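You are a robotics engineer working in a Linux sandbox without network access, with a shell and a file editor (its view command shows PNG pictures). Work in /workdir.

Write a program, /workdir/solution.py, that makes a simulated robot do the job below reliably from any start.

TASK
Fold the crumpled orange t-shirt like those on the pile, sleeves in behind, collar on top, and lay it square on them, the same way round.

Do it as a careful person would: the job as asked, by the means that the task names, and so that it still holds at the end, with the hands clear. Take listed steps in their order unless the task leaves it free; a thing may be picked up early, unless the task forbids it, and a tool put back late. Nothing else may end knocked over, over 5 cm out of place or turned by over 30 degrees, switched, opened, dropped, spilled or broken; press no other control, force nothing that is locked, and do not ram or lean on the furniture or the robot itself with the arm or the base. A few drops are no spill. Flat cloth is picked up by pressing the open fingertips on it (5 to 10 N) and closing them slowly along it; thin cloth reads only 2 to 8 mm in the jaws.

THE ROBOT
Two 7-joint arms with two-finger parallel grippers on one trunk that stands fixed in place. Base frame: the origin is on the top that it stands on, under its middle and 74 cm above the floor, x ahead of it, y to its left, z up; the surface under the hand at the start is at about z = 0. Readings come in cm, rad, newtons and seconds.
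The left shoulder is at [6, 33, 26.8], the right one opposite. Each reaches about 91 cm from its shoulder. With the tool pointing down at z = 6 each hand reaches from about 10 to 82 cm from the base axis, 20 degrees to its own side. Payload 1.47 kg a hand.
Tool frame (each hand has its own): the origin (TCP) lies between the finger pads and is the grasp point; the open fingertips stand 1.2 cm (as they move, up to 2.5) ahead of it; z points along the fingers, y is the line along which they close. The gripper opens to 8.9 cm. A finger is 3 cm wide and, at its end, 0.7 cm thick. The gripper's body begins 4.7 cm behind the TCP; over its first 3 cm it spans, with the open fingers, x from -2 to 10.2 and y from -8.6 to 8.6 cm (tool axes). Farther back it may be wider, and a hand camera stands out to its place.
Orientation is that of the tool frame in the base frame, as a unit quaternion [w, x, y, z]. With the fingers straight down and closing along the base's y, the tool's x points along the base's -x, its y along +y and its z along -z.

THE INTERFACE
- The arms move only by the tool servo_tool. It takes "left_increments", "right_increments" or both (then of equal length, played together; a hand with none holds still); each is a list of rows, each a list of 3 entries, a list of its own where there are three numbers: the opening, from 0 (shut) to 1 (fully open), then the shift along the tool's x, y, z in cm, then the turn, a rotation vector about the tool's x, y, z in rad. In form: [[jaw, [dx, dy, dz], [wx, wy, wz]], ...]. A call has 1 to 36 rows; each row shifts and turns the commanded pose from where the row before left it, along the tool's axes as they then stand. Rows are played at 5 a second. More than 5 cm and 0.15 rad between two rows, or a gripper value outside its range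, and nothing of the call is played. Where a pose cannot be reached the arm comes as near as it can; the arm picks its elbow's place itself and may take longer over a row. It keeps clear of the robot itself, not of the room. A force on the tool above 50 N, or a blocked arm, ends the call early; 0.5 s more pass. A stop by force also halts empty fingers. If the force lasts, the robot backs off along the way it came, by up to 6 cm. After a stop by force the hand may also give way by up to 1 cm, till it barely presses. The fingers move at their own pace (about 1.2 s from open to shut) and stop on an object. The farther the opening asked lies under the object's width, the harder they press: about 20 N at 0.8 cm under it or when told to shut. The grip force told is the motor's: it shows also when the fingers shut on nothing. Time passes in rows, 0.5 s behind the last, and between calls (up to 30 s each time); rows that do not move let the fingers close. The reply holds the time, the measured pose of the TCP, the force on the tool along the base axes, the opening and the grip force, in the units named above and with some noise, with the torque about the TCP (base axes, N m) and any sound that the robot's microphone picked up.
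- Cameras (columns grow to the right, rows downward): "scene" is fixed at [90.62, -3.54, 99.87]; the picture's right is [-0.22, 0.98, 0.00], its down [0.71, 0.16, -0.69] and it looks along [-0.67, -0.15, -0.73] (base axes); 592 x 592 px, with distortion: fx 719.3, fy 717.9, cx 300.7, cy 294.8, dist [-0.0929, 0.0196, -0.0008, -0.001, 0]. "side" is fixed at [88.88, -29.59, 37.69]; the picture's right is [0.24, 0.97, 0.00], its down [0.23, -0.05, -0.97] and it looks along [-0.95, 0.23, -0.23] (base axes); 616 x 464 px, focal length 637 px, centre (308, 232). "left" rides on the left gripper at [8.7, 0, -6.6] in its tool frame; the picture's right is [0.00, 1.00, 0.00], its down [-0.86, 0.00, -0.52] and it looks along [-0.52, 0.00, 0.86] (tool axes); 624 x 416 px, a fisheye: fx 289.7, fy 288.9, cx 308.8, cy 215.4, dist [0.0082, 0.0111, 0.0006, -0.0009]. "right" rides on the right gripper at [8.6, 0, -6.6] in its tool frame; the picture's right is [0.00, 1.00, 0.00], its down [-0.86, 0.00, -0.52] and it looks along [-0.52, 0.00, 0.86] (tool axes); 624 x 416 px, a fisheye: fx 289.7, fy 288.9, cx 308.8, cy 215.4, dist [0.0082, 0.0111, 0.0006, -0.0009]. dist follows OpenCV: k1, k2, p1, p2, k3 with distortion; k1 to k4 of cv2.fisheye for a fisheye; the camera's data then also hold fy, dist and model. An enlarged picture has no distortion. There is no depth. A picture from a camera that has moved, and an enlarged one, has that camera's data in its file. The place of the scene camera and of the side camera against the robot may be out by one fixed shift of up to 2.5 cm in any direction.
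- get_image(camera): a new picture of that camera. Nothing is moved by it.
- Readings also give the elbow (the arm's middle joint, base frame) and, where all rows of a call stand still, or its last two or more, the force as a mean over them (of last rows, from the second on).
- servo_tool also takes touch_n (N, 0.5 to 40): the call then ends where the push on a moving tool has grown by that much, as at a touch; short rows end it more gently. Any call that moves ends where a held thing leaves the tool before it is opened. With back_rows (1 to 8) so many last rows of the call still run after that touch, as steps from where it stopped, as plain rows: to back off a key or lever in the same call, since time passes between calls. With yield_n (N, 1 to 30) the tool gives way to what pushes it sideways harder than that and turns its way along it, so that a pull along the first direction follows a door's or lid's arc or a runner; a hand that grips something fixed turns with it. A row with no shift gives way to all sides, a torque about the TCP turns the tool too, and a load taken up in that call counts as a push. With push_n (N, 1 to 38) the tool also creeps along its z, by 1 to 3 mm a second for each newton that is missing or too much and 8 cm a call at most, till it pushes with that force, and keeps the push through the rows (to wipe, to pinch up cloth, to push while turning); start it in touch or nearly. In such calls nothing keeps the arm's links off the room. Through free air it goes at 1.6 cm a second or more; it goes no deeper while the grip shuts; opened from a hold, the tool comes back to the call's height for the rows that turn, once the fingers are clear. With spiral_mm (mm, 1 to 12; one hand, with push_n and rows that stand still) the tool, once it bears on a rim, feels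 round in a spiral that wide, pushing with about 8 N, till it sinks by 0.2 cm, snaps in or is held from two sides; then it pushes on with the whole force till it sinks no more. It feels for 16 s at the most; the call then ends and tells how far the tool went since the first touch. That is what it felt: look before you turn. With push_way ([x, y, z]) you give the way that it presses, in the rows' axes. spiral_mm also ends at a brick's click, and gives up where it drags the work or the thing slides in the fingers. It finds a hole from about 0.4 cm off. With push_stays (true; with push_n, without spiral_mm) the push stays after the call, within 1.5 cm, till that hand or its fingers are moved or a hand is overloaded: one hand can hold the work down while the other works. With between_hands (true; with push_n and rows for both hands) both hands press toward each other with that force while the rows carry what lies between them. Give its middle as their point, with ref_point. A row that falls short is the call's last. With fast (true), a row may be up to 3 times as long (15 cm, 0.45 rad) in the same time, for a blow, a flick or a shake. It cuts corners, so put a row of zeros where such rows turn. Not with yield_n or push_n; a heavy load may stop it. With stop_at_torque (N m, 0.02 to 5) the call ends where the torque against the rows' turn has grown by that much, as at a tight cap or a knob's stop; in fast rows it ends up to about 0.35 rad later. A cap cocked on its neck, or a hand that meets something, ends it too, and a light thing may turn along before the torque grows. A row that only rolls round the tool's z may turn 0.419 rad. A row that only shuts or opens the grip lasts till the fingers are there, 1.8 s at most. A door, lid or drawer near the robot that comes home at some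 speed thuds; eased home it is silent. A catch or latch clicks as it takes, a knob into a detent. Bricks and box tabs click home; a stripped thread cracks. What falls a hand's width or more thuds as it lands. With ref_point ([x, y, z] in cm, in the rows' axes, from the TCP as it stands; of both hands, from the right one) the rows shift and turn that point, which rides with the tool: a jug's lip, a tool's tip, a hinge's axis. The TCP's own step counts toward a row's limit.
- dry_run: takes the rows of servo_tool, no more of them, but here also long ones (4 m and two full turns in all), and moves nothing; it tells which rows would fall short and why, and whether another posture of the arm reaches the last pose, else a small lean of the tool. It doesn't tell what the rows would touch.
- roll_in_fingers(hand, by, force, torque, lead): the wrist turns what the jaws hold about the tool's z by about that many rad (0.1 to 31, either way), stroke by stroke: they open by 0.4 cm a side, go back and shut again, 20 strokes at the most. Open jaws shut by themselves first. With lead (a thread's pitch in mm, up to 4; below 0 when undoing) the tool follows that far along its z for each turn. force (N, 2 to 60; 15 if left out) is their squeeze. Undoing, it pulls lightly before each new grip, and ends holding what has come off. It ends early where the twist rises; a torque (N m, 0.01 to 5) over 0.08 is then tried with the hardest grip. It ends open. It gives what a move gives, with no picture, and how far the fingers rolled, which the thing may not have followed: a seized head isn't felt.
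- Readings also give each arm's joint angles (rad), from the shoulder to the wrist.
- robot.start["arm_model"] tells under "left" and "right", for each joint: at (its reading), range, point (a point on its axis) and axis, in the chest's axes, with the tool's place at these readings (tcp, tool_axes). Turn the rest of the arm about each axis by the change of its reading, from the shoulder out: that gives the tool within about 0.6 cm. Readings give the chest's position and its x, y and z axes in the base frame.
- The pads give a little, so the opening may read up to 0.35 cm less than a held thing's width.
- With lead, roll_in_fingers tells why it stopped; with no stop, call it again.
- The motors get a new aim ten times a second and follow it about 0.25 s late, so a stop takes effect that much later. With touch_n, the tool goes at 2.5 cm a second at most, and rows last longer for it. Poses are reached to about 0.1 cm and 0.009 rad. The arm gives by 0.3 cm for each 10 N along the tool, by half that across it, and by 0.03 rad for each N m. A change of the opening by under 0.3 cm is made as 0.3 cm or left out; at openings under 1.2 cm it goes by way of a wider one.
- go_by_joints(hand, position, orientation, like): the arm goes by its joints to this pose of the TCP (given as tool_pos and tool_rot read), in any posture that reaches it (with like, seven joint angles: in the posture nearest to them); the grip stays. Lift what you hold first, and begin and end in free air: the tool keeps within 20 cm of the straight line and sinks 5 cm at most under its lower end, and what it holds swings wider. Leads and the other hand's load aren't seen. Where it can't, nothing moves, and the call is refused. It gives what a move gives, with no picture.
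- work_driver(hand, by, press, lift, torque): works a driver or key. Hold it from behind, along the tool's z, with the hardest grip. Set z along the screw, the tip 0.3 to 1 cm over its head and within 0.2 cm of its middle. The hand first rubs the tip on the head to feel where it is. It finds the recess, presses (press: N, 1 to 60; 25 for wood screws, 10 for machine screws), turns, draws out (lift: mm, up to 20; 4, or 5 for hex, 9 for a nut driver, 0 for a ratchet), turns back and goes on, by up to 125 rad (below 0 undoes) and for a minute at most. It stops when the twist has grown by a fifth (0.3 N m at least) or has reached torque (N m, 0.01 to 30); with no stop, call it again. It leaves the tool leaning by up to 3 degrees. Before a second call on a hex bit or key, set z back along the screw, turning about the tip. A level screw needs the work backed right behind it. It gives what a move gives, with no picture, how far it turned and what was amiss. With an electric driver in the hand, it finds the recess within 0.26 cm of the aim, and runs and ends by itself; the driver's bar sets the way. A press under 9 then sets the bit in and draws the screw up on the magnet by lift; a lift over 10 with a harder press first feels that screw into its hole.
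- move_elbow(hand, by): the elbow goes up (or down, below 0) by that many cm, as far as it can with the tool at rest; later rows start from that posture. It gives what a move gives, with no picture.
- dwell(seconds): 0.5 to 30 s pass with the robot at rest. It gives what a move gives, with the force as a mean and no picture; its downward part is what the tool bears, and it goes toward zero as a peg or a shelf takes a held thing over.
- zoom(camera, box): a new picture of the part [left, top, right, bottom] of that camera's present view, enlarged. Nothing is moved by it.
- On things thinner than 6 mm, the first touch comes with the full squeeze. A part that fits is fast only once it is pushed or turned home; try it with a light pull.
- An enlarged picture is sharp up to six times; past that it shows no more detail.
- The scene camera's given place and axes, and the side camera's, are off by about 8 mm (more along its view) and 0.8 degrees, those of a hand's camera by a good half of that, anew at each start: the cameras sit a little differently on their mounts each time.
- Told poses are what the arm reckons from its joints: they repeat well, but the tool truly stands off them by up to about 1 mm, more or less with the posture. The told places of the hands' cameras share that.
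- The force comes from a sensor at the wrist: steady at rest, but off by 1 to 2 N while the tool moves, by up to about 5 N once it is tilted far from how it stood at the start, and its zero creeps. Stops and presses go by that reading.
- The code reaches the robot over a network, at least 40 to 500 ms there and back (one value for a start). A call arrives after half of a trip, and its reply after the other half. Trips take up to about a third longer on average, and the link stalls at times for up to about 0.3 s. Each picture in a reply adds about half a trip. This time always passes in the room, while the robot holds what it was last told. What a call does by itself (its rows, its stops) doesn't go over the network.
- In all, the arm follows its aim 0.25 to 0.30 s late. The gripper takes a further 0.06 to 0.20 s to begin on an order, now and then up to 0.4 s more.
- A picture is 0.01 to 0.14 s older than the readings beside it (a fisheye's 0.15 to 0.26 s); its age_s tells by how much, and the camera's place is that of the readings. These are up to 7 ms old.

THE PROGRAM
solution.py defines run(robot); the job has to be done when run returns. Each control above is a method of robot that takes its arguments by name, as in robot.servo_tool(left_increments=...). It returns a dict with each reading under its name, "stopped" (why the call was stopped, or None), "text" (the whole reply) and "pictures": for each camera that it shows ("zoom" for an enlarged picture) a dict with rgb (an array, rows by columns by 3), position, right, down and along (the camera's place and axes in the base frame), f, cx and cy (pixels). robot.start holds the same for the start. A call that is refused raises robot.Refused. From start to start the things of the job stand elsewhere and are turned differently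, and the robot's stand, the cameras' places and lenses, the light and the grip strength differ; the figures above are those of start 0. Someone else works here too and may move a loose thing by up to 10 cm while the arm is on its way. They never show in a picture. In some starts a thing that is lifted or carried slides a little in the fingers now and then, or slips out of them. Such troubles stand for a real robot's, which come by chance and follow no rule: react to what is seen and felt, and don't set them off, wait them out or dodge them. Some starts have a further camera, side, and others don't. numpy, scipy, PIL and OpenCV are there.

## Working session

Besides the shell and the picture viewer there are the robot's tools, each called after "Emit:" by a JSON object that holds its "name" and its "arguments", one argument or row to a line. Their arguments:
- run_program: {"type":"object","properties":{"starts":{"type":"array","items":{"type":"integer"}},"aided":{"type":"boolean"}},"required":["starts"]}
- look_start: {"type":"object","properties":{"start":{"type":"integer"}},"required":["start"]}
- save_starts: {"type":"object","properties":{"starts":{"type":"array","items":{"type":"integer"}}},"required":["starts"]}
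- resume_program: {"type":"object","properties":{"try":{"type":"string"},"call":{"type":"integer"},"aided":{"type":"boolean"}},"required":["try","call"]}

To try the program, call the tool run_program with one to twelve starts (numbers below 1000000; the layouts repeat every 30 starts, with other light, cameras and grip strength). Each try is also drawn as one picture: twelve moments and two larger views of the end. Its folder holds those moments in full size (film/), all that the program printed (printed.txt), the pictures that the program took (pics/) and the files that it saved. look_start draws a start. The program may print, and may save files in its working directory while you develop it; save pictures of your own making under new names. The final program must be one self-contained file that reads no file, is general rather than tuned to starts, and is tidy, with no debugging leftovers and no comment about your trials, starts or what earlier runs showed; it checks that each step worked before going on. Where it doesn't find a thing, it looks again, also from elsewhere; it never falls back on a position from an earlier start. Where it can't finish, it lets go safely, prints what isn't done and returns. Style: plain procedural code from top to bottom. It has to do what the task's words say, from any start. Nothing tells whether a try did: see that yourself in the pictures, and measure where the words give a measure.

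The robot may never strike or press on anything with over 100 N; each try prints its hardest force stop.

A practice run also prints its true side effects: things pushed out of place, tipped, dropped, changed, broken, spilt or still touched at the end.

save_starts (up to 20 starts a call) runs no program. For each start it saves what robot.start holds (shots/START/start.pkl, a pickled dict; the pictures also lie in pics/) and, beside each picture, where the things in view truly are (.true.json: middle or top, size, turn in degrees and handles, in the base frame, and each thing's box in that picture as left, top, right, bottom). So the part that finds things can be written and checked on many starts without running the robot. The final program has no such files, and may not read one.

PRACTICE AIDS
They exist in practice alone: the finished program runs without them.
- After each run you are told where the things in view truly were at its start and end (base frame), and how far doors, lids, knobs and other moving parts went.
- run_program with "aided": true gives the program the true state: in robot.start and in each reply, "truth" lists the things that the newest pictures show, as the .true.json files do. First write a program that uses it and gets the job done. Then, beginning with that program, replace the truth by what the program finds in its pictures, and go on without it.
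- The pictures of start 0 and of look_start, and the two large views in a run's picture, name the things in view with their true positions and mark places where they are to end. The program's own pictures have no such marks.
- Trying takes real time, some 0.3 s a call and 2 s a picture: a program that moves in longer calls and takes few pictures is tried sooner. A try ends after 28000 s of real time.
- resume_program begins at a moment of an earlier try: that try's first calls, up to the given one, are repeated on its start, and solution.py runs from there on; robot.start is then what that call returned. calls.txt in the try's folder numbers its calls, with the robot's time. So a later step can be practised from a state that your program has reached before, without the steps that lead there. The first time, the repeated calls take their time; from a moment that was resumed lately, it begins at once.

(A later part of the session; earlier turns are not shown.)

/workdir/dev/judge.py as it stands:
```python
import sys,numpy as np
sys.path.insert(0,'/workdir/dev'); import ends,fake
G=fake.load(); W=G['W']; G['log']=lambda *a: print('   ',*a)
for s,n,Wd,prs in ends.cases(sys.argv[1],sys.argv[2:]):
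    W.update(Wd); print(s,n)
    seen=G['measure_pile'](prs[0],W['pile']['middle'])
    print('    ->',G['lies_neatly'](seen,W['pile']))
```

```bash
cd /workdir && cat dev/p4_steps.py
```

```text
SIDE_FOLDS = np.array([8.2, 9.7])  # how far from the middle the sides are folded, at the hem and at the collar
COLLAR_HALF = 24.1  # from the collar to where the strip is folded in half
ASIDE = np.array([(30.0, 38), (30, -38), (5, -58), (5, 58)])  # further places to look at
STEPS = 50  # at the most; each is a look at the shirt and the handling that follows from it


def begin(robot):
    """Notes the robot's state and turns the hands toward the table, well back from anything ahead."""
    W.update(robot=robot, now=robot.start, walls=[-18, 200], things=np.array([[200, 0, 0, 1.0]]))
    W.update(stage="open", shirt=None, held=[], missed=[], turned=None, lifts=0, hangs=0, hem_holds=0)
    W.update(home=None, slid_out=False)
    W["jaw"] = {hand: min(1.0, robot.start[hand + "_finger_gap"] / FULL_OPENING) for hand in HANDS}
    learn_arms(robot.start)
    move({"left": changed(pose_of("left"), xy=(36, 16), z=33, jaw=1),
          "right": changed(pose_of("right"), xy=(36, min(-22, pose_of("right")[1])), z=33, jaw=1)}, step=9, fast=True)
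    move({hand: changed(pose_of(hand), yaw=LOOK[hand][3]) for hand in HANDS}, step=14, turn=24, fast=True)


def note_things(pile, clutter):
    """Keeps the pile and the clutter in mind, as obstacles and as the bounds of the room for folding."""
    W.update(pile=pile, clutter=clutter, rim_seen=0)
    stack = [np.r_[pile["middle"] + a * pile["along"] + b * normal(pile["along"]), 0, pile["top"]]
             for a in (-8, 0, 8) for b in (-7, 0, 7)]
    W["things"] = np.array(stack + [np.r_[place, z, 3.5] for place in clutter for z in (4, 11)])
    y, radius = W["things"][:, 1], W["things"][:, 3] + 0.5 + 0.3 * W["things"][:, 2]
    W["span"] = (y + radius)[y < 0].max(initial=-45), (y - radius)[y > 0].min(initial=45)


def survey():
    """Finds the end of the table, the clutter and the pile. False if there is no pile to be seen."""
    views = [top_view(picture, 0.5) for picture in look()]
    W["end"], W["board"] = find_table_end(views)
    W["walls"] = [-200, W["end"]] if W["board"] else [-18, 200]
    log("end", W["end"], W["board"])  #DEV
    cloth = np.any([orange(view) & seen for view, seen in views], 0) & (PLACES[..., 0] < W["end"] - 1)
    places = sorted((PLACES[part].mean(0) for part in blobs(cloth, 40)), key=lambda place: -abs(place[1]))
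    for place in places + list(ASIDE):
        pile = look_at_pile(place)
        if pile and np.linalg.norm(pile["middle"] - place) > 9:
            pile = look_at_pile(pile["middle"])
        if pile:
            note_things(dict(pile, **pile["rough"], top=pile["top"] + 1), find_clutter(views))
            return True
        go_look()
    return False


def look_for_shirt():
    """The shirt as it lies on the table, or None. Unless it was taken to the pile, it is sought to the sides too."""
    views = [top_view(picture, 0.5) for picture in look()]
    if pile_has_moved(views):
        log("PILE MOVED?")  #DEV
        pile = look_at_pile(W["pile"]["middle"])
        go_look()
        if pile:
            note_things(dict(W["pile"], **pile["rough"]), W["clutter"])
    cloth = find_cloth(views)
    dev_look(views, cloth)  #DEV
    for place in ASIDE:
        if cloth is None and W["stage"] != "on pile":
            pictures = look_down_on(place)
            cloth = pictures and find_cloth([top_view(picture, 0.5) for picture in pictures], 70)
            go_look()
    return cloth


def middle_for(width):
    """The y nearest to the robot's middle at which something that wide lies clear of the pile and the clutter."""
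    low, high = W["span"][0] + width / 2, W["span"][1] - width / 2
    return min(max(0, low), high) if W["pile"]["middle"][1] > 0 else max(min(0, high), low)


def out_of_bounds(place):
    """How far a place lies past where the fingers can press on the table."""
    return max(0.0, place[0] - W["end"] + (3.0 if W["board"] else 1.0))


def draw_out(spots, height=0.3):
    """Lifts the shirt by one of the spots (cost, place, way) so that it hangs free, and lays it out lengthwise."""
    log("OP draw_out")  #DEV
    x, low, high = min(W["end"] - 15, 37), max(W["span"][0] + 6, -38), min(W["span"][1] - 5, 17)
    tries = []
    for cost, place, way in spots:
        for hand, start, end in (("right", high, low), ("left", low + 10, high)):
            for k, turn in enumerate((0, 45, -45, 90)):
                grip = dict(grip_round(place, heading(bearing(way) + turn), 5), height=height)
                stations = [[*(place + 4 * unit([x - place[0], 0])), 12 + 5 * height, 0, 0, 0], [x, start, 56, 0, 0, 0],
                            [x - 1, (start + end) / 2, 28, 0, 0, 0], [x - 2, end, 2, 0, 0, 0]]
                tries.append((cost + 0.2 * k + 2 * (hand == "left"), {hand: grip}, {hand: stations}))
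    chosen = best_plan(tries)
    if chosen:
        if pinch(chosen) and carry(chosen, 0, 2) and carry(chosen, 2):
            W.update(held=[pose_of(hand)[:2] for hand in chosen["grips"]], lifts=W["lifts"] + 1, hangs=0)
        let_go(dict.fromkeys(chosen["grips"], (0, 0)))
    return chosen is not None


def level_stations(path, width, turn=0.0):
    """Stations for two level hands `width` apart, whose middle follows a path of (x, y, z, turn, wanted lean x)."""
    return {hand: [[*((x, y) + SIDE[hand] * width / 2 * heading(90 + angle)), z, turn + angle, lean, 0]
                   for x, y, z, angle, lean in path] for hand in HANDS}


def lifting_try(cost, grips, top, onward=()):
    """A try at lifting the cloth by two grips, which turn about their middle till they are level at the top.

    The grips are also to suit the path that is to follow from there."""
    left, right = (grips[hand]["end"] for hand in HANDS)
    turn, width = (90 - bearing(left - right) + 180) % 360 - 180, 0.96 * np.linalg.norm(left - right) - 1
    path = [(*((left + right) / 2 * (1 - share) + share * np.array(top[:2])), height * top[2], (turned - 1) * turn, 0)
            for share, turned, height in ((0.12, 0.08, 0.25), (0.55, 0.55, 0.65))]
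    path.append((*top, 0, -15 if top[0] > 30 else 15))
    return cost + max(abs(turn) - 100, 0) / 8, grips, level_stations(path + list(onward), width, turn)


def hang_up(chosen):
    """Lifts the cloth and draws the hands apart until it is taut. Gives their distance, or None without a hold."""
    if not (pinch(chosen) and carry(chosen, 0, 3)):
        let_go(dict.fromkeys(HANDS, (0, 0)))
        return None
    step = np.array([0, (54 - pose_of("left")[1] + pose_of("right")[1]) / 2, 0, 0, 0, 0, 0])
    if not W["slipped"] and step[1] > 0:
        move({hand: pose_of(hand) + SIDE[hand] * step for hand in HANDS}, step=0.5, touch_n=2.5)
    log("stretched", pose_of("left")[1] - pose_of("right")[1], truth_now())  #DEV
    return pose_of("left")[1] - pose_of("right")[1]


def lay_down(routes, wipe=(0, 0), **pace):
    move(routes, **pace)
    W["held"] = [pose_of(hand)[:2] for hand in HANDS]
    let_go(dict.fromkeys(HANDS, wipe))


def lay_short(width):
    """Lays down what hangs between the hands so that its lower part lies flat, and all of it within reach."""
    y = middle_for(width + 4)
    near = max(16, 6 + np.sqrt(max(20 ** 2 - max(33 - abs(y) - width / 2, 0) ** 2, 0)))
    far = min(W["end"] - 4.5, near + 33)
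    path = [(far, y, 35, 0, -15), (near + 3, y, 38 - far + near, 0, 0), (near, y, 2, 0, 10)]
    lay_down(plan_on(level_stations(path, width - 1.2))["routes"])


def from_last_hold(corners):
    """How far each corner lies from where the hands let go last."""
    held = np.linspace(W["held"][0], W["held"][-1], 30)
    return [np.linalg.norm(held - tip, axis=1).min() for tip, _, _ in corners]


def hang_by_corners(corners):
    """Hangs the shirt by a corner that was held last and the one that hung lowest, and lays it down again.

    After a hold by the hem it takes both far corners instead, so that the hem hangs free and unfolds."""
    log("OP corners")  #DEV
    away, tries = from_last_hold(corners), []
    fresh = [np.linalg.norm(tip - W["held"], axis=1).min() > 7.5 for tip, _, _ in corners]
    for i, (a, a_inward, a_share) in enumerate(corners):
        for k, (b, b_inward, b_share) in enumerate(corners):
            apart, (near, far) = np.linalg.norm(a - b), sorted((away[i], away[k]))
            worth = (near / 2 if W["hem_holds"] else far - near / 2) + 0.35 * apart - 40 * (a_share + b_share)
            top = (min(W["end"] - 6, 46), middle_for(apart + 4), 47)
            for turn in (0, 45, -45) if apart > 18 and (fresh[i] or fresh[k]) else ():
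                way = heading(bearing(a - b) + 90 + turn)
                grips = {"left": grip_round(a + 2.6 * a_inward, way, 4.5), "right": grip_round(b + 2.6 * b_inward, way, 4.5)}
                tries.append(lifting_try(abs(turn) / 60 - worth, grips, top))
    chosen = best_plan(tries)
    width = chosen and hang_up(chosen)
    if width:
        lay_short(width)
    W["hangs"] += 1
    return chosen is not None


def hem_grips(cloth, left, right):
    """Ways to pinch a hem just inside its two corners, square to it or aslant, as (cost, grips)."""
    along, grips = way_into(cloth, left, right), {}
    for hand, corner in zip(HANDS, (left, right)):
        out = SIDE[hand] * unit(left - right)
        inside = corner + 4 * along - 4 * out
        place = inside + (min(edge_along(cloth["depth"], inside, out), 6) - 1.9) * out
        edge = place - min(edge_along(cloth["depth"], place, -along), 7) * along
        farther = out_of_bounds(edge + 0.5 * along) / max(-along[0], 0.2)
        if value_at(cloth["depth"], [inside])[0] < 0.3 or farther > 3.5:
            return []
        grips[hand] = grip_at(edge, along, 3.4, 0, 0.5 + farther)
    inward = np.sign(normal(along) @ (right - left))
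    return [(slant / 30, {hand: swivelled(grips[hand], SIDE[hand] * inward * slant) for hand in HANDS})
            for slant in (0, 30, 55)]


def collar_side():
    """The sign of x toward which the flat shirt's collar has to lie: it is turned over on its way to the pile."""
    return -np.sign(W["pile"]["along"][0])


def long_path():
    """The path of the hem's middle that lays the whole shirt out, with its collar to that side."""
    y, far = middle_for(SLEEVE_SPAN), min(W["end"] + (-3.3 if W["board"] else 4), 56)
    if collar_side() > 0:
        top, hem = np.array([far, y]), np.array([10.5, 0.3 * y])
    else:
        hem = np.array([np.clip(W["end"] - 6.5, 49, 56), y])
        top = np.array([max(hem[0] - 45, 7), y])
    angle = bearing(collar_side() * (top - hem))
    return [(*top, 45, angle, -15 * collar_side()), (*(0.36 * top + 0.64 * hem), 16.5, angle, 0), (*hem, 2, angle, 0)]


def print_shows():
    """Whether the hands' cameras see white on the shirt's chest, which lies on the table already."""
    left, right = (pose_of(hand)[:2] for hand in HANDS)
    along = collar_side() * normal(unit(right - left))
    chest = {"middle": (left + right) / 2 + 15.5 * along, "along": along, "width": 14, "length": 12}
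    cells, areas = (beyond_box(chest, PLACES) < 0) & (PLACES[..., 0] < W["end"] - 1.2), []
    for hand in HANDS:
        view, seen = top_view(take_picture(hand), 0.5)
        keep("face", show(view * seen[..., None])[100:350, 175:465])  #DEV
        white = (view[..., 2] > 0.6 * view[..., 0]) & (view[..., 0] > 0.55)
        areas.append((white & seen & cells).sum() * CELL ** 2)
    log("face", areas, truth_now())  #DEV
    return max(areas) > 4


def sideways_path(sign, turn):
    """The path that turns the hem and puts it down toward +y or -y, with the shirt beside it."""
    x, y = min(W["end"] - (7 if W["board"] else 4), 49) - 16, 4 * sign - 2
    return [(x + 4, 0, 40, 0, 0), (x + 2, y - 7 * sign, 47, turn / 2, 0), (x, y - 13 * sign, 40, turn, 0),
            (x, y - 12 * sign, 14, turn, 0), (x, y, 2, turn, 0)]


def turn_about(width, side):
    """Puts the hem down sideways, so that the hands can change corners. False if there is no room for that.

    `side` is the sign of x toward which the shirt lay from its hem when it was gripped, as the hands stand now."""
    plans = [dict(plan_on(level_stations(sideways_path(sign, -90 * sign * side), width - 1.2)), sign=sign) for sign in (1, -1)]
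    chosen = min(plans, key=lambda each: each["cost"] - 0.5 * each["sign"])
    if chosen["room"] > 0.3:
        log("OP turn about")  #DEV
        lay_down(chosen["routes"])
        out, ahead = unit(W["held"][1] - W["held"][0]), np.array([0, chosen["sign"]])
        W["turned"] = (W["held"][1] + 2 * out + ahead, W["held"][0] - 2 * out + ahead)
    return chosen["room"] > 0.3


def lying_side(grips):
    """The sign of x toward which the cloth lies from two grips on its hem, once they are turned level."""
    return np.sign(grips["left"]["way"] @ normal(grips["right"]["end"] - grips["left"]["end"]))


def hang_by_hem(cloth, pairs):
    """Hangs the shirt by its hem, at one of the pairs (cost, left corner, right corner), and lays it out on its front.

    Where that would bring the print on top, it is put down for the hands to change corners instead."""
    log("OP hem", len(pairs))  #DEV
    path, tries = long_path(), []
    top = (min(path[0][0], W["end"] - 1), path[0][1], 50)
    front_up, back_up = cloth["print"] > 60, cloth["print"] < 6 and cloth["area"] > 1250
    for cost, left, right in pairs:
        for more, grips in hem_grips(cloth, left, right):
            side = lying_side(grips)
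            if front_up if side == collar_side() else back_up:
                tries += [lifting_try(cost + more + 4, grips, (36, 0, 50), sideways_path(sign, -90 * sign * side)[1:3])
                          for sign in (1, -1)]
            else:
                tries.append(lifting_try(cost + more, grips, top, path[1:]))
    chosen = best_plan(tries)
    width = chosen and hang_up(chosen)
    if width and (W["slipped"] or abs(width - 32) > 3.5):
        lay_short(width)
        W["hem_holds"] = 0
    elif width:
        W.update(hem_holds=W["hem_holds"] + 1, hangs=0)
        side = lying_side(chosen["grips"])
        if not ((front_up if side == collar_side() else back_up) and turn_about(width, side)):
            routes = plan_on(level_stations(path, width - 0.6))["routes"]
            move({hand: routes[hand][:2] for hand in HANDS}, step=4)
            if not (print_shows() and turn_about(width, side)):
                lay_down({hand: routes[hand][2:] for hand in HANDS}, step=3)
    return chosen is not None


def open_further(cloth, corners, hems):
    """Takes the next step toward a shirt that lies flat on its front."""
    turned, W["turned"] = W["turned"], None
    if turned and hang_by_hem(cloth, [(0, *turned)]):
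        return
    if hems:
        _, a, b = hems[0]
        laid_well = np.linalg.norm(a - b) > 30.5 and W["hem_holds"] < (4 if cloth["print"] > 60 else 3)
        if (laid_well or not W["hem_holds"]) and hang_by_hem(cloth, [(0, a, b), (0, b, a)]):
            return
    corners = [corner for corner in corners if not out_of_bounds(corner[0] + 2 * corner[1])]
< truncated lines 293-348 >
...st(), side_edges(cloth, shirt, -1, BODY_ROWS).round(1).tolist())  #DEV
    straight = np.abs(np.polyval(line, rows) - edges).max() < 1.8
    return ends if straight and np.abs(ends - SIDE_FOLDS - 0.4).max() < 3.5 else None


def middle_across(cloth, place, way):
    """The middle between the cloth's edges, level with a place."""
    left, right = (edge_along(cloth["depth"], place, sign * normal(way)) for sign in (1, -1))
    return place + (left - right) / 2 * normal(way)


def side_tries(cloth, middle, way, path, cost):
    """Tries at gripping both edges of a strip level with a place, and taking them along a path.

    Each row of the path holds x, y and z, and the hands' lean along the way."""
    signs = {hand: SIDE[hand] * np.sign(way[0]) for hand in HANDS}
    outs = {hand: signs[hand] * normal(way) for hand in HANDS}
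    edges = {hand: middle + edge_along(cloth["depth"], middle, outs[hand]) * outs[hand] for hand in HANDS}
    half = np.linalg.norm(edges["left"] - edges["right"]) / 2 - 1.6
    cost, tries = cost + 5 * max(out_of_bounds(edge) for edge in edges.values()), []
    for slants, outward in (((0, 0), 15), ((0, 0), 10), ((25, 0), 15), ((0, 25), 15), ((25, 25), 15), ((25, 25), 10)):
        grips = {hand: scoop_at(edges[hand], -outs[hand], 2.8, 0.3, signs[hand] * slant)
                 for hand, slant in zip(HANDS, slants)}
        stations = {hand: [[*((x, y) + half * out), z, 0, *(outward * out + forward * way)] for x, y, z, forward in path]
                    for hand, out in outs.items()}
        tries.append((cost + sum(slants) / 12.5 + (15 - outward) / 3, grips, stations))
    return tries


def fold_in_half(cloth, strip):
    """Folds the strip's hem half onto its collar half. False if there is no room for that."""
    way, tries = strip["along"], []
    crease = middle_across(cloth, strip["middle"] + (strip["length"] / 2 - COLLAR_HALF) * way, way)
    shoulders = middle_across(cloth, crease + 15 * way, way)
    to_hem = min(edge_along(cloth["depth"], crease + k * normal(way), -way) for k in (6, -6))
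    for spare in (2.2, 3, 4, 5.5, 7):
        reach = to_hem - spare
        start = middle_across(cloth, crease - reach * way, way)
        end = crease + (reach - 3) * unit(shoulders - crease)
        path = [(*(start + ahead * (end - start)), up * reach + z, forward)
                for ahead, up, z, forward in ((0.12, 0.55, 1, 15), (0.45, 0.8, 1, 35), (0.8, 0.55, 2, 45), (1, 0, 3.5, 48))]
        tries += side_tries(cloth, start, way, path, spare)
    chosen = best_plan(tries)
    if chosen:
        log("  half", [chosen["routes"][hand][2:, 3:6].round().tolist() for hand in HANDS])  #DEV
        if pinch(chosen) and carry(chosen, 0, 2, step=3):
            carry(chosen, 2, step=3)
        out = unit((pose_of("left") - pose_of("right"))[:2])
        slope = max(abs(tool_turn(hand).apply([0, 1, 0])[2]) for hand in HANDS)
        let_go({hand: 0.3 * SIDE[hand] * out for hand in HANDS}, RELEASE * FULL_OPENING / 2 * slope)
    return chosen is not None


def crease_tries(cloth, start, way, path):
    """Tries at gripping a packet's crease near both its ends, and taking it along a path.

    Each row of the path holds x, y and z, the turn of the way, and the hands' lean along it."""
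    tries = []
    for slant in (0, 20, 40):
        grips, stations = {}, {}
        for hand in HANDS:
            sign = SIDE[hand] * np.sign(way[0])
            out, inside = sign * normal(way), start + 2 * way
            inside = inside + (edge_along(cloth["depth"], inside, out) - 2.6) * out
            edge = inside - edge_along(cloth["depth"], inside, -way) * way
            grips[hand] = scoop_at(edge, way, 3.4, 1.0, -sign * slant, 12)
            half, stations[hand] = (grips[hand]["end"] - start) @ out, []
            for k, (x, y, z, turn, forward) in enumerate(path):
                aside, ahead = heading(bearing(out) + turn), heading(bearing(way) + turn)
                stations[hand].append([*((x, y) + half * aside), z, turn + min(k / 2, 1) * sign * slant,
                                       *(15 * aside + forward * ahead)])
        tries.append((slant / 10, grips, stations))
    return tries


def put_on_pile(cloth, packet):
    """Lifts the folded shirt by its crease and lays it on the pile, collar first and front up. False without room."""
    pile = W["pile"]
    way, onward, level = packet["along"], -pile["along"], pile["top"]
    free = packet["length"] - 2.8
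    start = middle_across(cloth, packet["middle"] + (packet["length"] / 2 - free) * way, way)
    turn = (bearing(onward) - bearing(way) + 180) % 360 - 180
    end = pile["middle"] + (packet["length"] / 2 - 2.4) * onward
    over, high = end - (free + 1.2) * onward, level + free + 6
    log("  free %.1f of %.1f" % (free, packet["length"]), "turn", turn)  #DEV
    path = [(*(start + 0.2 * free * way), 0.55 * free + 1, 0, 0), (*(start + 0.75 * free * way), free + 1, 0, 10),
            (*(start + 0.9 * free * way), high, 0, 10), (max(over[0], 28), (start[1] + over[1]) / 2, high, turn / 2, 10),
            (*over, high - 2, turn, 10), (*over, level + free + 1.5, turn, 15),
            (*(end - 0.8 * free * onward), level + 0.82 * free + 1.5, turn, 25),
            (*(end - 0.35 * free * onward), level + 0.45 * free + 2.5, turn, 45), (*end, level + 4, turn, 52)]
    chosen = best_plan(crease_tries(cloth, start, way, path))
    if chosen is None:
        return False
    log("  place", [chosen["routes"][hand][[2, 3, 6, -1], 3:6].round().tolist() for hand in HANDS])  #DEV
    held = pinch(chosen)
    if held and all(carry(chosen, *legs, step=3.5) and not W["slipped"] for legs in ((0, 3), (3, 5))):
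        if carry(chosen, 5, step=2.5):
            move({hand: raised(pose_of(hand), -2.5) for hand in HANDS}, step=0.5, touch_n=2)
    elif held:
        move({hand: chosen["routes"][hand][6:2:-1] for hand in HANDS}, step=3)
    let_go(dict.fromkeys(HANDS, 2.5 * onward), 1.0)
    return True


def push_pile(goal, axis):
    """Pushes the pile by its lowest shirt, with two open fingers, till it stands level with a goal and square to it."""
    pile = W["pile"]
    hand, other = HANDS if pile["middle"][1] > 0 else HANDS[::-1]
    way = max((heading(bearing(goal["along"]) + turn) for turn in (0, 90, 180, 270)),
              key=lambda each: each[axis] * (goal["middle"] - pile["middle"])[axis])
    shift = (goal["middle"] - pile["middle"]) @ way * way
    if shift @ way < 1.5:
        return True
    touch = pile["middle"] - (1.7 + pile["length" if abs(way @ pile["along"]) > 0.7 else "width"] / 2) * way
    touch[1] += 1.5 * SIDE[hand] * (axis == 0)  # leaves the wrist more room beside its own shoulder
    options, tilt = [], np.zeros((1, 7, 7))
    tilt[0, 1:, 4:6] = 4 * way
    for yaw in bearing(way) % 180 + np.array([-180, 0, 180, 360]):
        down = np.r_[touch - 2.5 * way, 0.3, yaw, -12 * way, 0.9]
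        clear = changed(down, xy=touch + shift - 2 * way)
        route = [changed((pose_of(hand) + down) / 2, z=28), raised(down, 14), down, changed(down, xy=touch),
                 changed(down, xy=touch + shift), clear, raised(clear, 13)]
        options.append((route, np.concatenate([leeway(FREE, LEANING, *[FIXED] * 4, LEANING), tilt]),
                        abs(yaw - pose_of(hand)[3]) / 200))
    note_things(dict(pile, top=-9), W["clutter"])
    chosen = choose({hand: options, other: aside_routes(other, 7)})
    log("  plan slide %.1f" % chosen["room"], chosen["explain"], chosen["routes"][hand][2].round())  #DEV
    routes = chosen["routes"]
    pushed = chosen["room"] > 0 and move({each: routes[each][:2] for each in HANDS}, step=9, turn=18, fast=True)
    if pushed:
        move({hand: raised(routes[hand][2], 6)})
        move({hand: raised(routes[hand][2], -2)}, step=0.5, touch_n=3)
        height = pose_of(hand)[2] + 0.4
        pushed = height < 1.2 and move({hand: [changed(pose, z=height) for pose in routes[hand][2:5]]}, step=1.2)
        move({hand: pose_of(hand) + routes[hand][5:] - routes[hand][4]})
    note_things(dict(pile, middle=pile["middle"] + pushed * shift), W["clutter"])
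    return pushed


def slide_pile(place, axes):
    """Slides the pile to a place, along one of the base's axes and then the other. Gives its last measure, or None."""
    seen = None
    for axis in axes:
        for _ in range(3):
            pushed = push_pile(dict(W["home"], middle=place), axis)
            seen = look_at_pile(W["pile"]["middle"])
            if seen:
                note_things(dict(W["pile"], **{key: seen[key] for key in ("middle", "along")}), W["clutter"])
            if pushed:
                break
    return seen


def fetch_pile():
    """Measures the pile anew, and slides it out if only one arm reaches it where it stands. False if it isn't seen."""
    pile = look_at_pile(W["pile"]["middle"])
    if pile and (abs(pile["middle"][1]) > 46 or pile["middle"][0] < 24):
        note_things(pile, W["clutter"])
        W.update(home=W["home"] or pile, slid_out=True)
        x, y = pile["middle"]
        pile = slide_pile(np.array([max(x, min(31, W["end"] - 23.5)), np.clip(y, -33, 33)]), (0, 1))
    if pile:
        note_things(pile, W["clutter"])
    return pile is not None


def return_pile():
    """Slides the pile back to where it stood, clear of the arm's foot. Gives its last measure, or None."""
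    x, y = W["home"]["middle"]
    W["slid_out"] = False
    return slide_pile(np.array([x, np.sign(y) * max(abs(y), min(abs(y) + 2.5, 55))]), (1, 0))


def put_away():
    """Lays the folded shirt on the pile. False if that can't be done from where they lie."""
    if not fetch_pile():
        return False
    cloth = find_cloth([top_view(picture, 1.2) for picture in look()])
    return cloth is not None and put_on_pile(cloth, box_of(cloth["mask"], W["shirt"]["along"]))


def is_square(seen, pile):
    """Whether the pile, seen with the shirt on it, still is a rectangle of its size with nothing sticking out."""
    seen and log("  square? growth %.1f %.1f fill %.2f out %.1f" % (seen["length"] - pile["length"], seen["width"] - pile["width"], seen["fill"], sticks_out(seen["mask"], seen)))  #DEV
    return (seen is not None and seen["length"] < pile["length"] + 3 and seen["width"] < pile["width"] + 2.7
            and seen["fill"] > 0.85 and sticks_out(seen["mask"], seen) < 1.5)


def lies_neatly(seen, pile):
    """Whether the shirt lies square on the pile and the same way round, with its whole print showing in the middle."""
    if not is_square(seen, pile):
        return False
    axes = np.array([pile["along"], normal(pile["along"])])
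    growth = np.array([seen["length"] - pile["length"], seen["width"] - pile["width"]])
    edges = np.abs(axes @ (seen["middle"] - pile["middle"])) + growth / 2
    mark = axes @ (seen["mark"] - pile["mark"])
    log("  neat? edges", edges.round(1), "mark", mark.round(1), "rise %.1f turn %.0f" % (seen["top"] - pile["top"], np.degrees(np.arccos(min(1, seen["rough"]["along"] @ pile["rough"]["along"])))))  #DEV
    return (edges.max() < 2.4 and -0.5 < mark[0] < 5 and abs(mark[1]) < 2.8
            and seen["rough"]["along"] @ pile["rough"]["along"] > 0.98)


def check_pile(steps_left):
    """Looks at the shirt on the pile, and takes it off again unless it lies there neatly. True if it does."""
    pile = W["pile"]
    seen = look_at_pile(pile["middle"])
    if seen and seen["top"] < pile["top"] + 1:
        W["stage"] = "open"
        return False
    neat = lies_neatly(seen, pile)
    if W["slid_out"]:
        neat = is_square(return_pile(), pile) and neat
    if not neat and steps_left > 11:
        go_look()
        middle, along = W["pile"]["middle"], W["pile"]["along"]
        draw_out([(k, middle + (5 - 4 * k) * along, along) for k in range(3)], pile["top"] + 2)
    return neat


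def is_packet(cloth, box):
    log("  packet? out %.1f" % sticks_out(cloth["mask"], box))  #DEV
    return (18.6 < box["width"] < 23 and 20.8 < box["length"] < 26 and box["fill"] > 0.86
            and sticks_out(cloth["mask"], box) < 1.4)


def is_strip(box):
    return 18 < box["width"] < 24 and 41.5 < box["length"] < 50 and box["fill"] > 0.8


def fold_further(cloth):
    """Checks what the last step of folding has left, and takes the next one, or that one again where the grip missed.

    False if the shirt doesn't lie as it should."""
    stage, shirt = W["stage"], W["shirt"]
    box = box_of(cloth["mask"], shirt["along"])
    if stage in ("halved", "on pile") and is_packet(cloth, box):
        W["stage"] = "on pile"
        return put_away()
    if stage in ("both sides", "halved") and is_strip(box):
        W["stage"] = "halved"
        return fold_in_half(cloth, box)
    ends = first_fold(cloth, shirt) if stage in ("one side", "both sides") and box["width"] > 26 else None
    W["stage"] = "both sides"
    return ends is not None and fold_side(cloth, shirt, -1, *(SIDE_FOLDS + np.clip(SIDE_FOLDS + 0.4 - ends, -1, 1)))


def next_step(cloth):
    """Takes the next step toward a folded shirt on the pile. A fold that went wrong is opened and begun again."""
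    may_fold = len(W["missed"]) < 5
    if may_fold and W["stage"] != "open" and fold_further(cloth):
        return
    W["stage"] = "open"
    if W["slid_out"]:
        return_pile()
        return
    corners = find_corners(cloth)
    hems = find_hems(cloth, corners)
    shirt = measure_flat(cloth, *hems[0][1:]) if may_fold and hems and cloth["print"] < 6 else None
    if shirt and shirt["along"][0] * collar_side() > 0.93 and fold_side(cloth, shirt, 1, *SIDE_FOLDS):
        W.update(stage="one side", shirt=shirt, held=[], lifts=0, hangs=0, hem_holds=0)
    else:
        open_further(cloth, corners, hems)


def fold_and_stack():
    """Works on the shirt step by step. Gives what is not done, or None."""
    for steps_left in range(STEPS, 0, -1):
        cloth = look_for_shirt()
        if W["stage"] == P.get("stop"): return  #DEV
        if cloth:
            next_step(cloth)
        elif W["stage"] != "on pile":
            return "the shirt is nowhere to be seen"
        elif check_pile(steps_left):
            return None
        elif steps_left <= 11 and W["stage"] == "on pile":
            return "the shirt lies on the pile, but not neatly"
    return "the shirt is not folded and on the pile"


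def run(robot):
    try:
        if dev_setup(robot): return dev_resume()  #DEV
        robot = Counting(robot)  #DEV
        begin(robot)
        undone = fold_and_stack() if survey() else "the pile of folded shirts was not found"
        if W["slid_out"]:
            return_pile()
    except robot.Refused as refusal:
        undone = "the robot refused a call (%s)" % refusal
        let_go(dict.fromkeys(HANDS, (0, 0)))
    go_look()
    if W["home"] and np.linalg.norm(W["pile"]["middle"] - W["home"]["middle"]) > 4.5:
        print("Not done: the pile is not back in its place.")
    print("Not done: %s." % undone if undone else "The shirt lies folded on the pile.")
```

```bash
cd /workdir && python3 dev/judge.py 043 30 32 35 37 38 39 2>&1 | head -60; cat dev/p2_view.py
```

```text
30 19
      margins [13.5  8.2  9.4 13.2] [ 8. 13.] [9.8, 13.1, 0.9, 9.8, 12.9, 0.9]
      square? growth 1.2 2.3 fill 0.87 out 1.2
      neat? edges [1.3 1.8] mark [2.  1.8] rise 3.1 turn 6
    -> True
32 21
      margins [13.6  9.   8.6 12.2] [ 5.3 11.2] [9.6, 12.9, 0.9, 9.7, 13.1, 0.9]
      square? growth 0.8 0.8 fill 0.88 out 1.0
      neat? edges [0.5 0.5] mark [1.1 1.6] rise 4.1 turn 5
    -> True
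35 32
      margins [ 8.9 10.  13.3 10. ] [9.2 3.9] [9.9, 12.6, 0.9, 10.1, 12.5, 0.9]
      square? growth 0.2 0.1 fill 0.90 out 0.8
      neat? edges [0.6 0.6] mark [ 1.8 -1. ] rise 3.4 turn 2
    -> True
38 28
      margins [12.9 10.  11.  12.7] [ 7.9 10.2] [10.1, 13.0, 0.9, 10.1, 13.1, 0.9]
      square? growth 1.7 2.0 fill 0.87 out 1.3
      neat? edges [1.4 1.6] mark [ 3.  -0.2] rise 3.5 turn 4
    -> True
39 18
      margins [ 8.5 10.6 13.9  9.2] [9.4 3.1] [9.6, 12.6, 0.9, 9.6, 12.7, 0.9]
      square? growth 0.6 0.8 fill 0.86 out 1.3
      neat? edges [0.8 0.8] mark [ 0.4 -0.2] rise 3.7 turn 2
    -> True


CELL = 0.25  # cm to a cell of the map of the table; rows run along x, columns along y
MAP_FROM = np.array([-25.0, -80.0])
MAP_SHAPE = (400, 640)
PLACES = MAP_FROM + CELL * np.indices(MAP_SHAPE).transpose(1, 2, 0)
HEM_WIDTH, SLEEVE_SPAN = 33.0, 51.0  # of the shirt as it lies flat
FOLDED = (21.3, 23.6)  # about the width and length of a folded shirt
PRINT_MARGINS = (14.5, 10.6, 7.4, 10.6)  # from the middle of its print to the collar, a side, the fold and a side
BODY_ROWS = np.arange(5.0, 20.0, 2)  # distances from the hem at which the body's sides are clear of the sleeves
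# The outline of neck and shoulders, across and along the shirt from the middle between the collar's points.
NECK = np.array([(sign * across, along) for sign in (1, -1) for across, along in
                 ((1, -1.3), (3, -1), (5.8, 0), (7.5, -0.9), (9.5, -1.9), (11.5, -2.9), (13.5, -3.9))])


def take_picture(camera):
    reply = W["robot"].get_image(camera=camera)
    W["truth"] = reply.get("truth")  #DEV
    return reply["pictures"][camera]


def top_view(picture, height):
    """A hand camera's picture as a map of the level at that height, and the cells that it shows."""
    offset = np.dstack([PLACES, np.full(MAP_SHAPE, height)]) - picture["position"]
    x, y, z = offset @ picture["right"], offset @ picture["down"], offset @ picture["along"]
    radius = np.hypot(x, y) + 1e-9
    angle = np.arctan2(radius, z)
    scale = angle * np.polyval(np.r_[picture["dist"][::-1], 1], angle ** 2) / radius
    columns, rows = picture["cx"] + picture["f"] * x * scale, picture["cy"] + picture["fy"] * y * scale
    rgb = np.ascontiguousarray(picture["rgb"])
    view = cv2.remap(rgb, columns.astype(np.float32), rows.astype(np.float32), cv2.INTER_LINEAR)
    seen = (angle < 1.04) & (rows > 1) & (rows < len(rgb) - 2) & (columns > 1) & (columns < rgb.shape[1] - 2)
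    view = cv2.GaussianBlur(view.astype(np.float32), (0, 0), 0.7) + 1
    pale = seen & (view[..., 2] > 0.6 * view[..., 0]) & (PLACES[..., 0] < 48)
    bright = view[pale].sum(1) > np.median(view[pale].sum(1))
    return view / np.median(view[pale][bright], axis=0), seen


def orange(view):
    red, green, blue = view.transpose(2, 0, 1)
    return (green < 0.7 * red) & (blue < 0.6 * red) & (red > 0.15)


def depth_in(mask):
    """How far each cell lies inside the mask, in cm; below zero outside."""
    inside, outside = (cv2.distanceTransform(m.astype(np.uint8), cv2.DIST_L2, 0) for m in (mask, ~mask))
    return CELL * np.where(mask, inside - 0.5, 0.5 - outside)


def value_at(field, places):
    cells = (np.asarray(places, float) - MAP_FROM) / CELL
    return ndimage.map_coordinates(field, np.moveaxis(cells, -1, 0), order=1, mode="nearest")


def blobs(mask, least):
    """The connected parts of a mask that cover at least so many square cm, the largest first."""
    labels, count = ndimage.label(mask)
    areas = np.bincount(labels.ravel(), minlength=count + 1)[1:] * CELL ** 2
    return [labels == k + 1 for k in np.argsort(-areas) if areas[k] >= least]


def box_of(mask, along=None):
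    """Middle, direction, width and length of the smallest rectangle round a mask, and how full it is."""
    points = PLACES[mask].astype(np.float32)
    middle, (length, width), angle = cv2.minAreaRect(points)
    way = heading(angle)
    if width > length if along is None else abs(way @ along) < 0.707:
        way, width, length = normal(way), length, width
    if along is not None and way @ along < 0:
        way = -way
    width, length = width + CELL, length + CELL
    return {"middle": np.array(middle), "along": way, "width": width, "length": length,
            "fill": len(points) * CELL ** 2 / (width * length)}


def beyond_box(box, places):
    """How far places lie outside a rectangle; below zero inside."""
    offset = places - box["middle"]
    return np.maximum(np.abs(offset @ box["along"]) - box["length"] / 2,
                      np.abs(offset @ normal(box["along"])) - box["width"] / 2)


def find_table_end(views):
    """Where the table ends ahead, and whether a board stands there rather than the grey floor lying beyond."""
    x, middle = PLACES[:, 0, 0], np.abs(PLACES[0, :, 1]) < 24
    bare = np.hstack([np.where((view[..., 1:2] < 0.58 * view[..., :1]), 1.0, view)[:, middle] for view, _ in views])
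    profile = np.log(np.median(bare, axis=1))
    steps = np.abs(ndimage.gaussian_filter1d(profile, 2, axis=0, order=1)).sum(1) * ((x > 40) & (x < 71))
    end = np.argmax(steps > 0.6 * steps.max())
    end += np.argmax(steps[end:end + 8])
    red, _, blue = np.median(profile[end + 4:end + 16], axis=0)
    return x[end], red - blue > 0.3


def sticks_out(mask, box):
    """How far any part of a folded shirt's silhouette juts out past the rest of its side or of its crease."""
    offsets, excess = PLACES[mask] - box["middle"], []
    for out in (normal(box["along"]), -normal(box["along"]), -box["along"]):
        rows = np.round(offsets @ normal(out))
        reaches = [(offsets @ out)[rows == row].max() for row in np.unique(rows)]
        excess.append(max(reaches) - np.median(reaches))
    return max(excess)


def find_print(view, seen, near):
    """The rectangle of a whole white print that lies on orange cloth near a place, or None."""
    cloth = orange(view) & seen
    holes = ndimage.binary_fill_holes(cloth) & ~cloth
    for hole in blobs(holes, 60):
        box = box_of(hole)
        if box["fill"] > 0.82 and box["length"] < 14 and np.linalg.norm(box["middle"] - near) < 15:
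            return box
    return None


def find_clutter(views):
    """Places round the rims of dark things, such as a basket, that stand on the table near the work."""
    dark = np.all([(view.max(2) < 0.62) & ~ndimage.binary_fill_holes(orange(view)) & seen for view, seen in views], 0)
    dark &= (PLACES[..., 0] > 12) & (PLACES[..., 0] < min(W["end"] - 2, 50)) & (np.abs(PLACES[..., 1]) < 44)
    places = [np.zeros((0, 2))]
    for part in blobs(ndimage.binary_opening(dark, iterations=3), 60):
        low, high = PLACES[part].min(0) + 3, PLACES[part].max(0) - 3
        grid = np.mgrid[low[0]:high[0]:6j, low[1]:high[1]:3j]
        places.append(grid.reshape(2, -1).T)
    return np.vstack(places)


def pile_has_moved(views):
    """Whether much less of the pile's rim shows where it should be than did since its place was noted."""
    rim = np.abs(beyond_box(W["pile"], PLACES) + 1.8) < 0.6
    share = np.any([orange(view) & seen for view, seen in views], 0)[rim].mean()
    W["rim_seen"] = max(W["rim_seen"], share)
    return share < W["rim_seen"] - 0.25


def find_cloth(views, within=42):
    """The shirt's silhouette from two views, with its outline and how much of the print shows; None if it isn't
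    on the table, at most so far to the side."""
    fields, weights, holes = [], [], []
    for view, seen in views:
        cloth = orange(view) & seen & (PLACES[..., 0] < W["end"] + (-0.5 if W["board"] else 3))
        cloth = ndimage.binary_opening(cloth & (beyond_box(W["pile"], PLACES) > 0.6), iterations=1)
        holes.append(ndimage.binary_fill_holes(cloth) & ~cloth & (view[..., 2] > 0.55 * view[..., 0]))
        fields.append(np.clip(depth_in(ndimage.binary_fill_holes(cloth)), -4, 4))
        weights.append(np.clip(depth_in(seen), 0.001, 2))
    field = np.average(fields, axis=0, weights=weights)
    parts = blobs((field > 0) & (beyond_box(W["pile"], PLACES) > 0.6), 60)
    clear = [(part & (beyond_box(W["pile"], PLACES) > 6) & (np.abs(PLACES[..., 1]) < within)).sum() for part in parts]
    if not parts or max(clear) * CELL ** 2 < 40:
        return None
    mask = ndimage.binary_fill_holes(parts[int(np.argmax(clear))])
    contour = max(cv2.findContours(mask.astype(np.uint8), cv2.RETR_EXTERNAL, cv2.CHAIN_APPROX_NONE)[0], key=len)
    outline = ndimage.gaussian_filter1d(MAP_FROM + CELL * contour[:, 0, ::-1], 1.5, axis=0, mode="wrap")
    normals = np.roll(outline, -3, 0) - np.roll(outline, 3, 0)
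    normals = np.c_[normals[:, 1], -normals[:, 0]] / (np.linalg.norm(normals, axis=1, keepdims=True) + 1e-9)
    normals *= np.sign(np.sum((outline - outline.mean(0)) * normals))
    known = depth_in(views[0][1] | views[1][1])
    real = (value_at(known, outline) > 0.8) & (outline[:, 0] < W["end"] - 0.8)
    return {"mask": mask, "depth": depth_in(mask), "area": mask.sum() * CELL ** 2, "middle": PLACES[mask].mean(0),
            "outline": (outline + 0.5 * CELL * normals)[real],
            "print": min((hole & mask).sum() for hole in holes) * CELL ** 2}


def find_corners(cloth):
    """The silhouette's jutting corners: place, the way into the cloth, and the share of a disc that cloth fills."""
    inside = PLACES[cloth["mask"]][::3]
    tree, corners = cKDTree(inside), []
    shares = 3 * CELL ** 2 * tree.query_ball_point(cloth["outline"], 4.5, return_length=True) / (np.pi * 4.5 ** 2)
    for k in np.argsort(shares):
        tip = cloth["outline"][k]
        if shares[k] < 0.43 and all(np.linalg.norm(tip - other[0]) > 5 for other in corners):
            corners.append((tip, unit(inside[tree.query_ball_point(tip, 4.5)].mean(0) - tip), shares[k]))
    return corners


def edge_along(depth, start, way):
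    """How far a silhouette reaches from a place inside it along a direction."""
    steps = np.arange(0, 60, 0.1)
    return steps[np.argmax(value_at(depth, start + steps[:, None] * way) < 0)]


def way_into(cloth, a, b):
    """The direction square to the line from a to b in which most of the cloth lies."""
    way = normal(unit(a - b))
    return way if (cloth["middle"] - a) @ way > 0 else -way


def find_hems(cloth, corners):
    """Straight edges between two square corners with straight sides, as (misfit, a, b); the likeliest hem comes first."""
    hems, rows, steps = [], np.arange(3, 16), np.arange(20)
    for k, (a, _, a_share) in enumerate(corners):
        for b, _, b_share in corners[:k]:
            width, along = np.linalg.norm(a - b), way_into(cloth, a, b)
            if cloth["area"] < 780 or not 24 < width < 38 or max(a_share, b_share) > 0.4:
                continue
            edge = value_at(cloth["depth"], np.linspace(a, b, len(steps)))
            dent = np.abs(edge - np.polyval(np.polyfit(steps, edge, 2), steps))[2:-2].max()
            sides = value_at(cloth["depth"], np.array([a, b]) + rows[:, None, None] * along)
            slopes, offsets = np.polyfit(rows, sides, 1)
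            crook = np.abs(sides - np.outer(rows, slopes) - offsets).mean()
            hems.append((0.7 * np.abs(edge).mean() + 0.8 * dent + 4 * crook + 3 * abs(slopes.sum())
                         + abs(slopes[0] - slopes[1]) + abs(width - HEM_WIDTH) / 8, a, b))
    log("  hems", [(round(m, 1), a.round().tolist(), b.round().tolist()) for m, a, b in sorted(hems, key=lambda hem: hem[0])[:2]], "corners", [(t.round().tolist(), round(float(s), 2)) for t, _, s in corners])  #DEV
    return sorted((hem for hem in hems if hem[0] < 3.15), key=lambda hem: hem[0])


def side_edges(cloth, shirt, sign, rows):
    """How far the cloth reaches to one side of the shirt's middle line, at some distances from its hem."""
    across = sign * normal(shirt["along"])
    return np.array([edge_along(cloth["depth"], shirt["hem"] + row * shirt["along"], across) for row in rows])


def extent(cloth, origin, way):
    return ((PLACES[cloth["mask"]] - origin) @ way).max()


def find_neck(cloth, shirt):
    """Where the outline of neck and shoulders fits best at the far end of the shirt, and its misfit there."""
    frame, fits = np.array([normal(shirt["along"]), shirt["along"]]), []
    places = shirt["hem"] + np.mgrid[-4:4.1:0.25, 38:49:0.25].reshape(2, -1).T @ frame
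    for turn in range(-9, 10, 3):
        way = heading(bearing(shirt["along"]) + turn)
        outlines = places[:, None] + NECK @ np.array([normal(way), way])
        misfits = np.minimum(np.abs(value_at(cloth["depth"], outlines)), 1.2).mean(1) + 0.005 * abs(turn)
        fits.append((places[np.argmin(misfits)], misfits.min()))
    return min(fits, key=lambda fit: fit[1])


def measure_flat(cloth, a, b):
    """The middle line and size of a shirt that lies flat with its hem from a to b; None if it doesn't lie so."""
    shirt = {"hem": (a + b) / 2, "along": way_into(cloth, a, b)}
    for _ in range(2):
        left, right = (side_edges(cloth, shirt, sign, BODY_ROWS) for sign in (1, -1))
        slope, offset = np.polyfit(BODY_ROWS, (left - right) / 2, 1)
        across = normal(shirt["along"])
        shirt = {"hem": shirt["hem"] + offset * across, "along": unit(shirt["along"] + slope * across)}
    neck, misfit = find_neck(cloth, shirt)
    if misfit < 0.42:
        waist = shirt["hem"] + 10 * shirt["along"]
        shirt = {"hem": waist - 10 * unit(neck - waist), "along": unit(neck - waist)}
    length = extent(cloth, shirt["hem"], shirt["along"])
    body = np.array([side_edges(cloth, shirt, sign, BODY_ROWS) for sign in (1, -1)])
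    shoulders = [side_edges(cloth, shirt, sign, [length - 7])[0] for sign in (1, -1)]
    sleeves = [extent(cloth, shirt["hem"], sign * normal(shirt["along"])) for sign in (1, -1)]
    overhangs = extent(cloth, 0, (1, 0)) > W["end"] + 0.5
    log("  flat? area %d length %.1f neck %.2f %s sleeves %s shoulders %s body %s" % (cloth["area"], length, misfit, neck.round(1), np.round(sleeves, 1), np.round(shoulders, 1), body.round(1).tolist()))  #DEV
    if (cloth["area"] < 1340 or not 40 < length < 49 or misfit > (0.7 if overhangs else 0.5) or min(shoulders) < 14
            or min(sleeves) < 17.4 or np.median(body.sum(0)) < 32 or np.abs(body - 16.8).max() > 2.4):
        return None
    return dict(shirt, length=length, half=np.median(body))


def measure_pile(pictures, near):
    """The pile's rectangle, with `along` toward the collar, its top and its print, from two pictures; or None."""
    level = 6.0
    marks = [find_print(*top_view(picture, level), near) for picture in pictures]
    if None in marks:
        return None
    rays = [(picture["position"][:2] - mark["middle"]) / (picture["position"][2] - level)
            for picture, mark in zip(pictures, marks)]
    rise = (marks[0]["middle"] - marks[1]["middle"]) @ (rays[1] - rays[0]) / np.sum((rays[1] - rays[0]) ** 2)
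    mark, top = (marks[0]["middle"] + marks[1]["middle"] + rise * (rays[0] + rays[1])) / 2, level + rise
    solid = np.all([ndimage.binary_fill_holes(orange(top_view(picture, 0.82 * top)[0])) for picture in pictures], 0)
    ways = [heading(bearing(marks[0]["along"]) + turn) for turn in (90, 180, 270, 0)]
    reaches = np.array([edge_along(depth_in(solid), mark, way) for way in ways])
    misfits = [np.minimum(np.abs(np.roll(reaches, k) - PRINT_MARGINS), 4).sum() for k in (0, 2)]
    log("  margins", reaches.round(1), np.round(misfits, 1), [round(float(m[k]), 1) for m in marks for k in ("width", "length", "fill")])  #DEV
    along = ways[2 * int(np.argmin(misfits))]
    rough = {"middle": mark + 4.1 * along, "along": along, "width": FOLDED[0], "length": FOLDED[1]}
    parts = blobs(solid & (beyond_box(rough, PLACES) < 4), 300)
    if min(misfits) > 10 or not parts:
        return None
    return dict(box_of(parts[0], along), mask=parts[0], top=top, mark=mark, rough=rough)
```

```bash
cd /workdir && cat dev/ends.py && cat dev/piles.py && python3 dev/piles.py 043 30 38 32 45 39 47
```

```text
"""ends.py RUN [starts]: every look at the pile with the shirt on it, with the measure."""
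import sys,glob,cv2,numpy as np,re,os
sys.path.insert(0,'/workdir/dev'); from big import view; from cam import load; from piles import pics,num
import pickle
def cases(run,only=()):
  for d in sorted(glob.glob('/workdir/runs/'+run+'*'),key=num):
    if only and str(num(d)) not in only: continue
    T=open(d+'/log.txt').read(); allp=pics(d); looks=re.findall(r"LOOK (\d+) (\w+) area (\d+) print \d+ call (\d+)",T)
    for i,(n,st,a,c) in enumerate(looks):
        if st=='on_pile' and a=='0':
            Wd=pickle.load(open(d+'/state%02d.pkl'%int(n),'rb')); nxt=int(looks[i+1][3])-2 if looks[i+1:] else 9999
            fs=[f for k,f in allp if int(c)<k<=nxt]
            yield num(d),n,Wd,[[load(f) for f in fs[k:k+2]] for k in range(0,len(fs),2)]
if __name__=='__main__':
  ims=[]; S=0.12
  for s,n,Wd,prs in cases(sys.argv[1],sys.argv[2:]):
    for pr,c in [(prs[0],Wd['pile']['middle'])]+([(prs[-1],Wd['home']['middle'])] if Wd['slid_out'] else []):
        for p in pr:
            im=view(p,5,c[0]-17,c[0]+17,c[1]-18,c[1]+16,S)[:280,:280]; cv2.putText(im,'%d L%s'%(s,n),(30,28),0,.6,(255,0,0),2); ims.append(im)
  while len(ims)%4: ims.append(ims[0]*0)
  cv2.imwrite('/workdir/dev/a.png',np.vstack([np.hstack(ims[i:i+4]) for i in range(0,len(ims),4)]))
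"""piles.py RUN: the packet before each placing and the pile after it."""
import sys,glob,cv2,numpy as np,re,os
sys.path.insert(0,'/workdir/dev'); from big import view; from cam import load
num=lambda d:int(d.split('start')[-1].split('_')[0]); S=float(os.environ.get('S',0.12))
def pics(d):
    calls=[int(l.split()[0]) for l in open(d+'/calls.txt') if 'get_image' in l]
    fs=[f for f in sorted(glob.glob(d+'/pics/*.png')) if '/000_' not in f]
    return list(zip(calls[-len(fs):],fs))
if __name__=='__main__':
  ims=[]
  for d in sorted(glob.glob('/workdir/runs/'+sys.argv[1]+'*'),key=num):
    if sys.argv[2:] and str(num(d)) not in sys.argv[2:]: continue
    L=open(d+'/log.txt').read().split('\n'); allp=pics(d); pile=None; last=None
    for i,l in enumerate(L):
        m=re.search(r"\] pile \{'middle': (\[[^\]]*\])",l)
        if m: pile=np.array(eval(m.group(1)))
        m=re.search(r"LOOK (\d+) (halved|on_pile) area (\d+) print \d+ call (\d+) (\{'middle': (\[[^\]]*\]))?",l)
        if m and int(m.group(3))>0: last=(int(m.group(4)),np.array(eval(m.group(6))))
        elif m:
            n=int(m.group(4)); after=[f for k,f in allp if k>n][:2]
            f=[f for k,f in allp if k<=last[0]][-2]; c=last[1]
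            ims.append(view(load(f),1.5,c[0]-17,c[0]+17,c[1]-16,c[1]+16,S))
            for f in after[:1]:
                im=view(load(f),6,pile[0]-17,pile[0]+17,pile[1]-16,pile[1]+16,S)
                px=lambda p:(int((p[1]-pile[1]+16)/S),int((p[0]-pile[0]+17)/S))
                cv2.rectangle(im,px(pile-[11.3,10.2]),px(pile+[11.3,10.2]),(255,0,0),1)
                cv2.putText(im,'%d L%s'%(num(d),m.group(1)),(5,25),0,.6,(255,0,0),2); ims.append(im)
  n=int(os.environ.get('N',6))
  while len(ims)%n: ims.append(ims[0]*0)
  cv2.imwrite('/workdir/dev/a.png',np.vstack([np.hstack([j[:ims[0].shape[0]-1,:ims[0].shape[1]-1] for j in ims[i:i+n]]) for i in range(0,len(ims),n)]))
```

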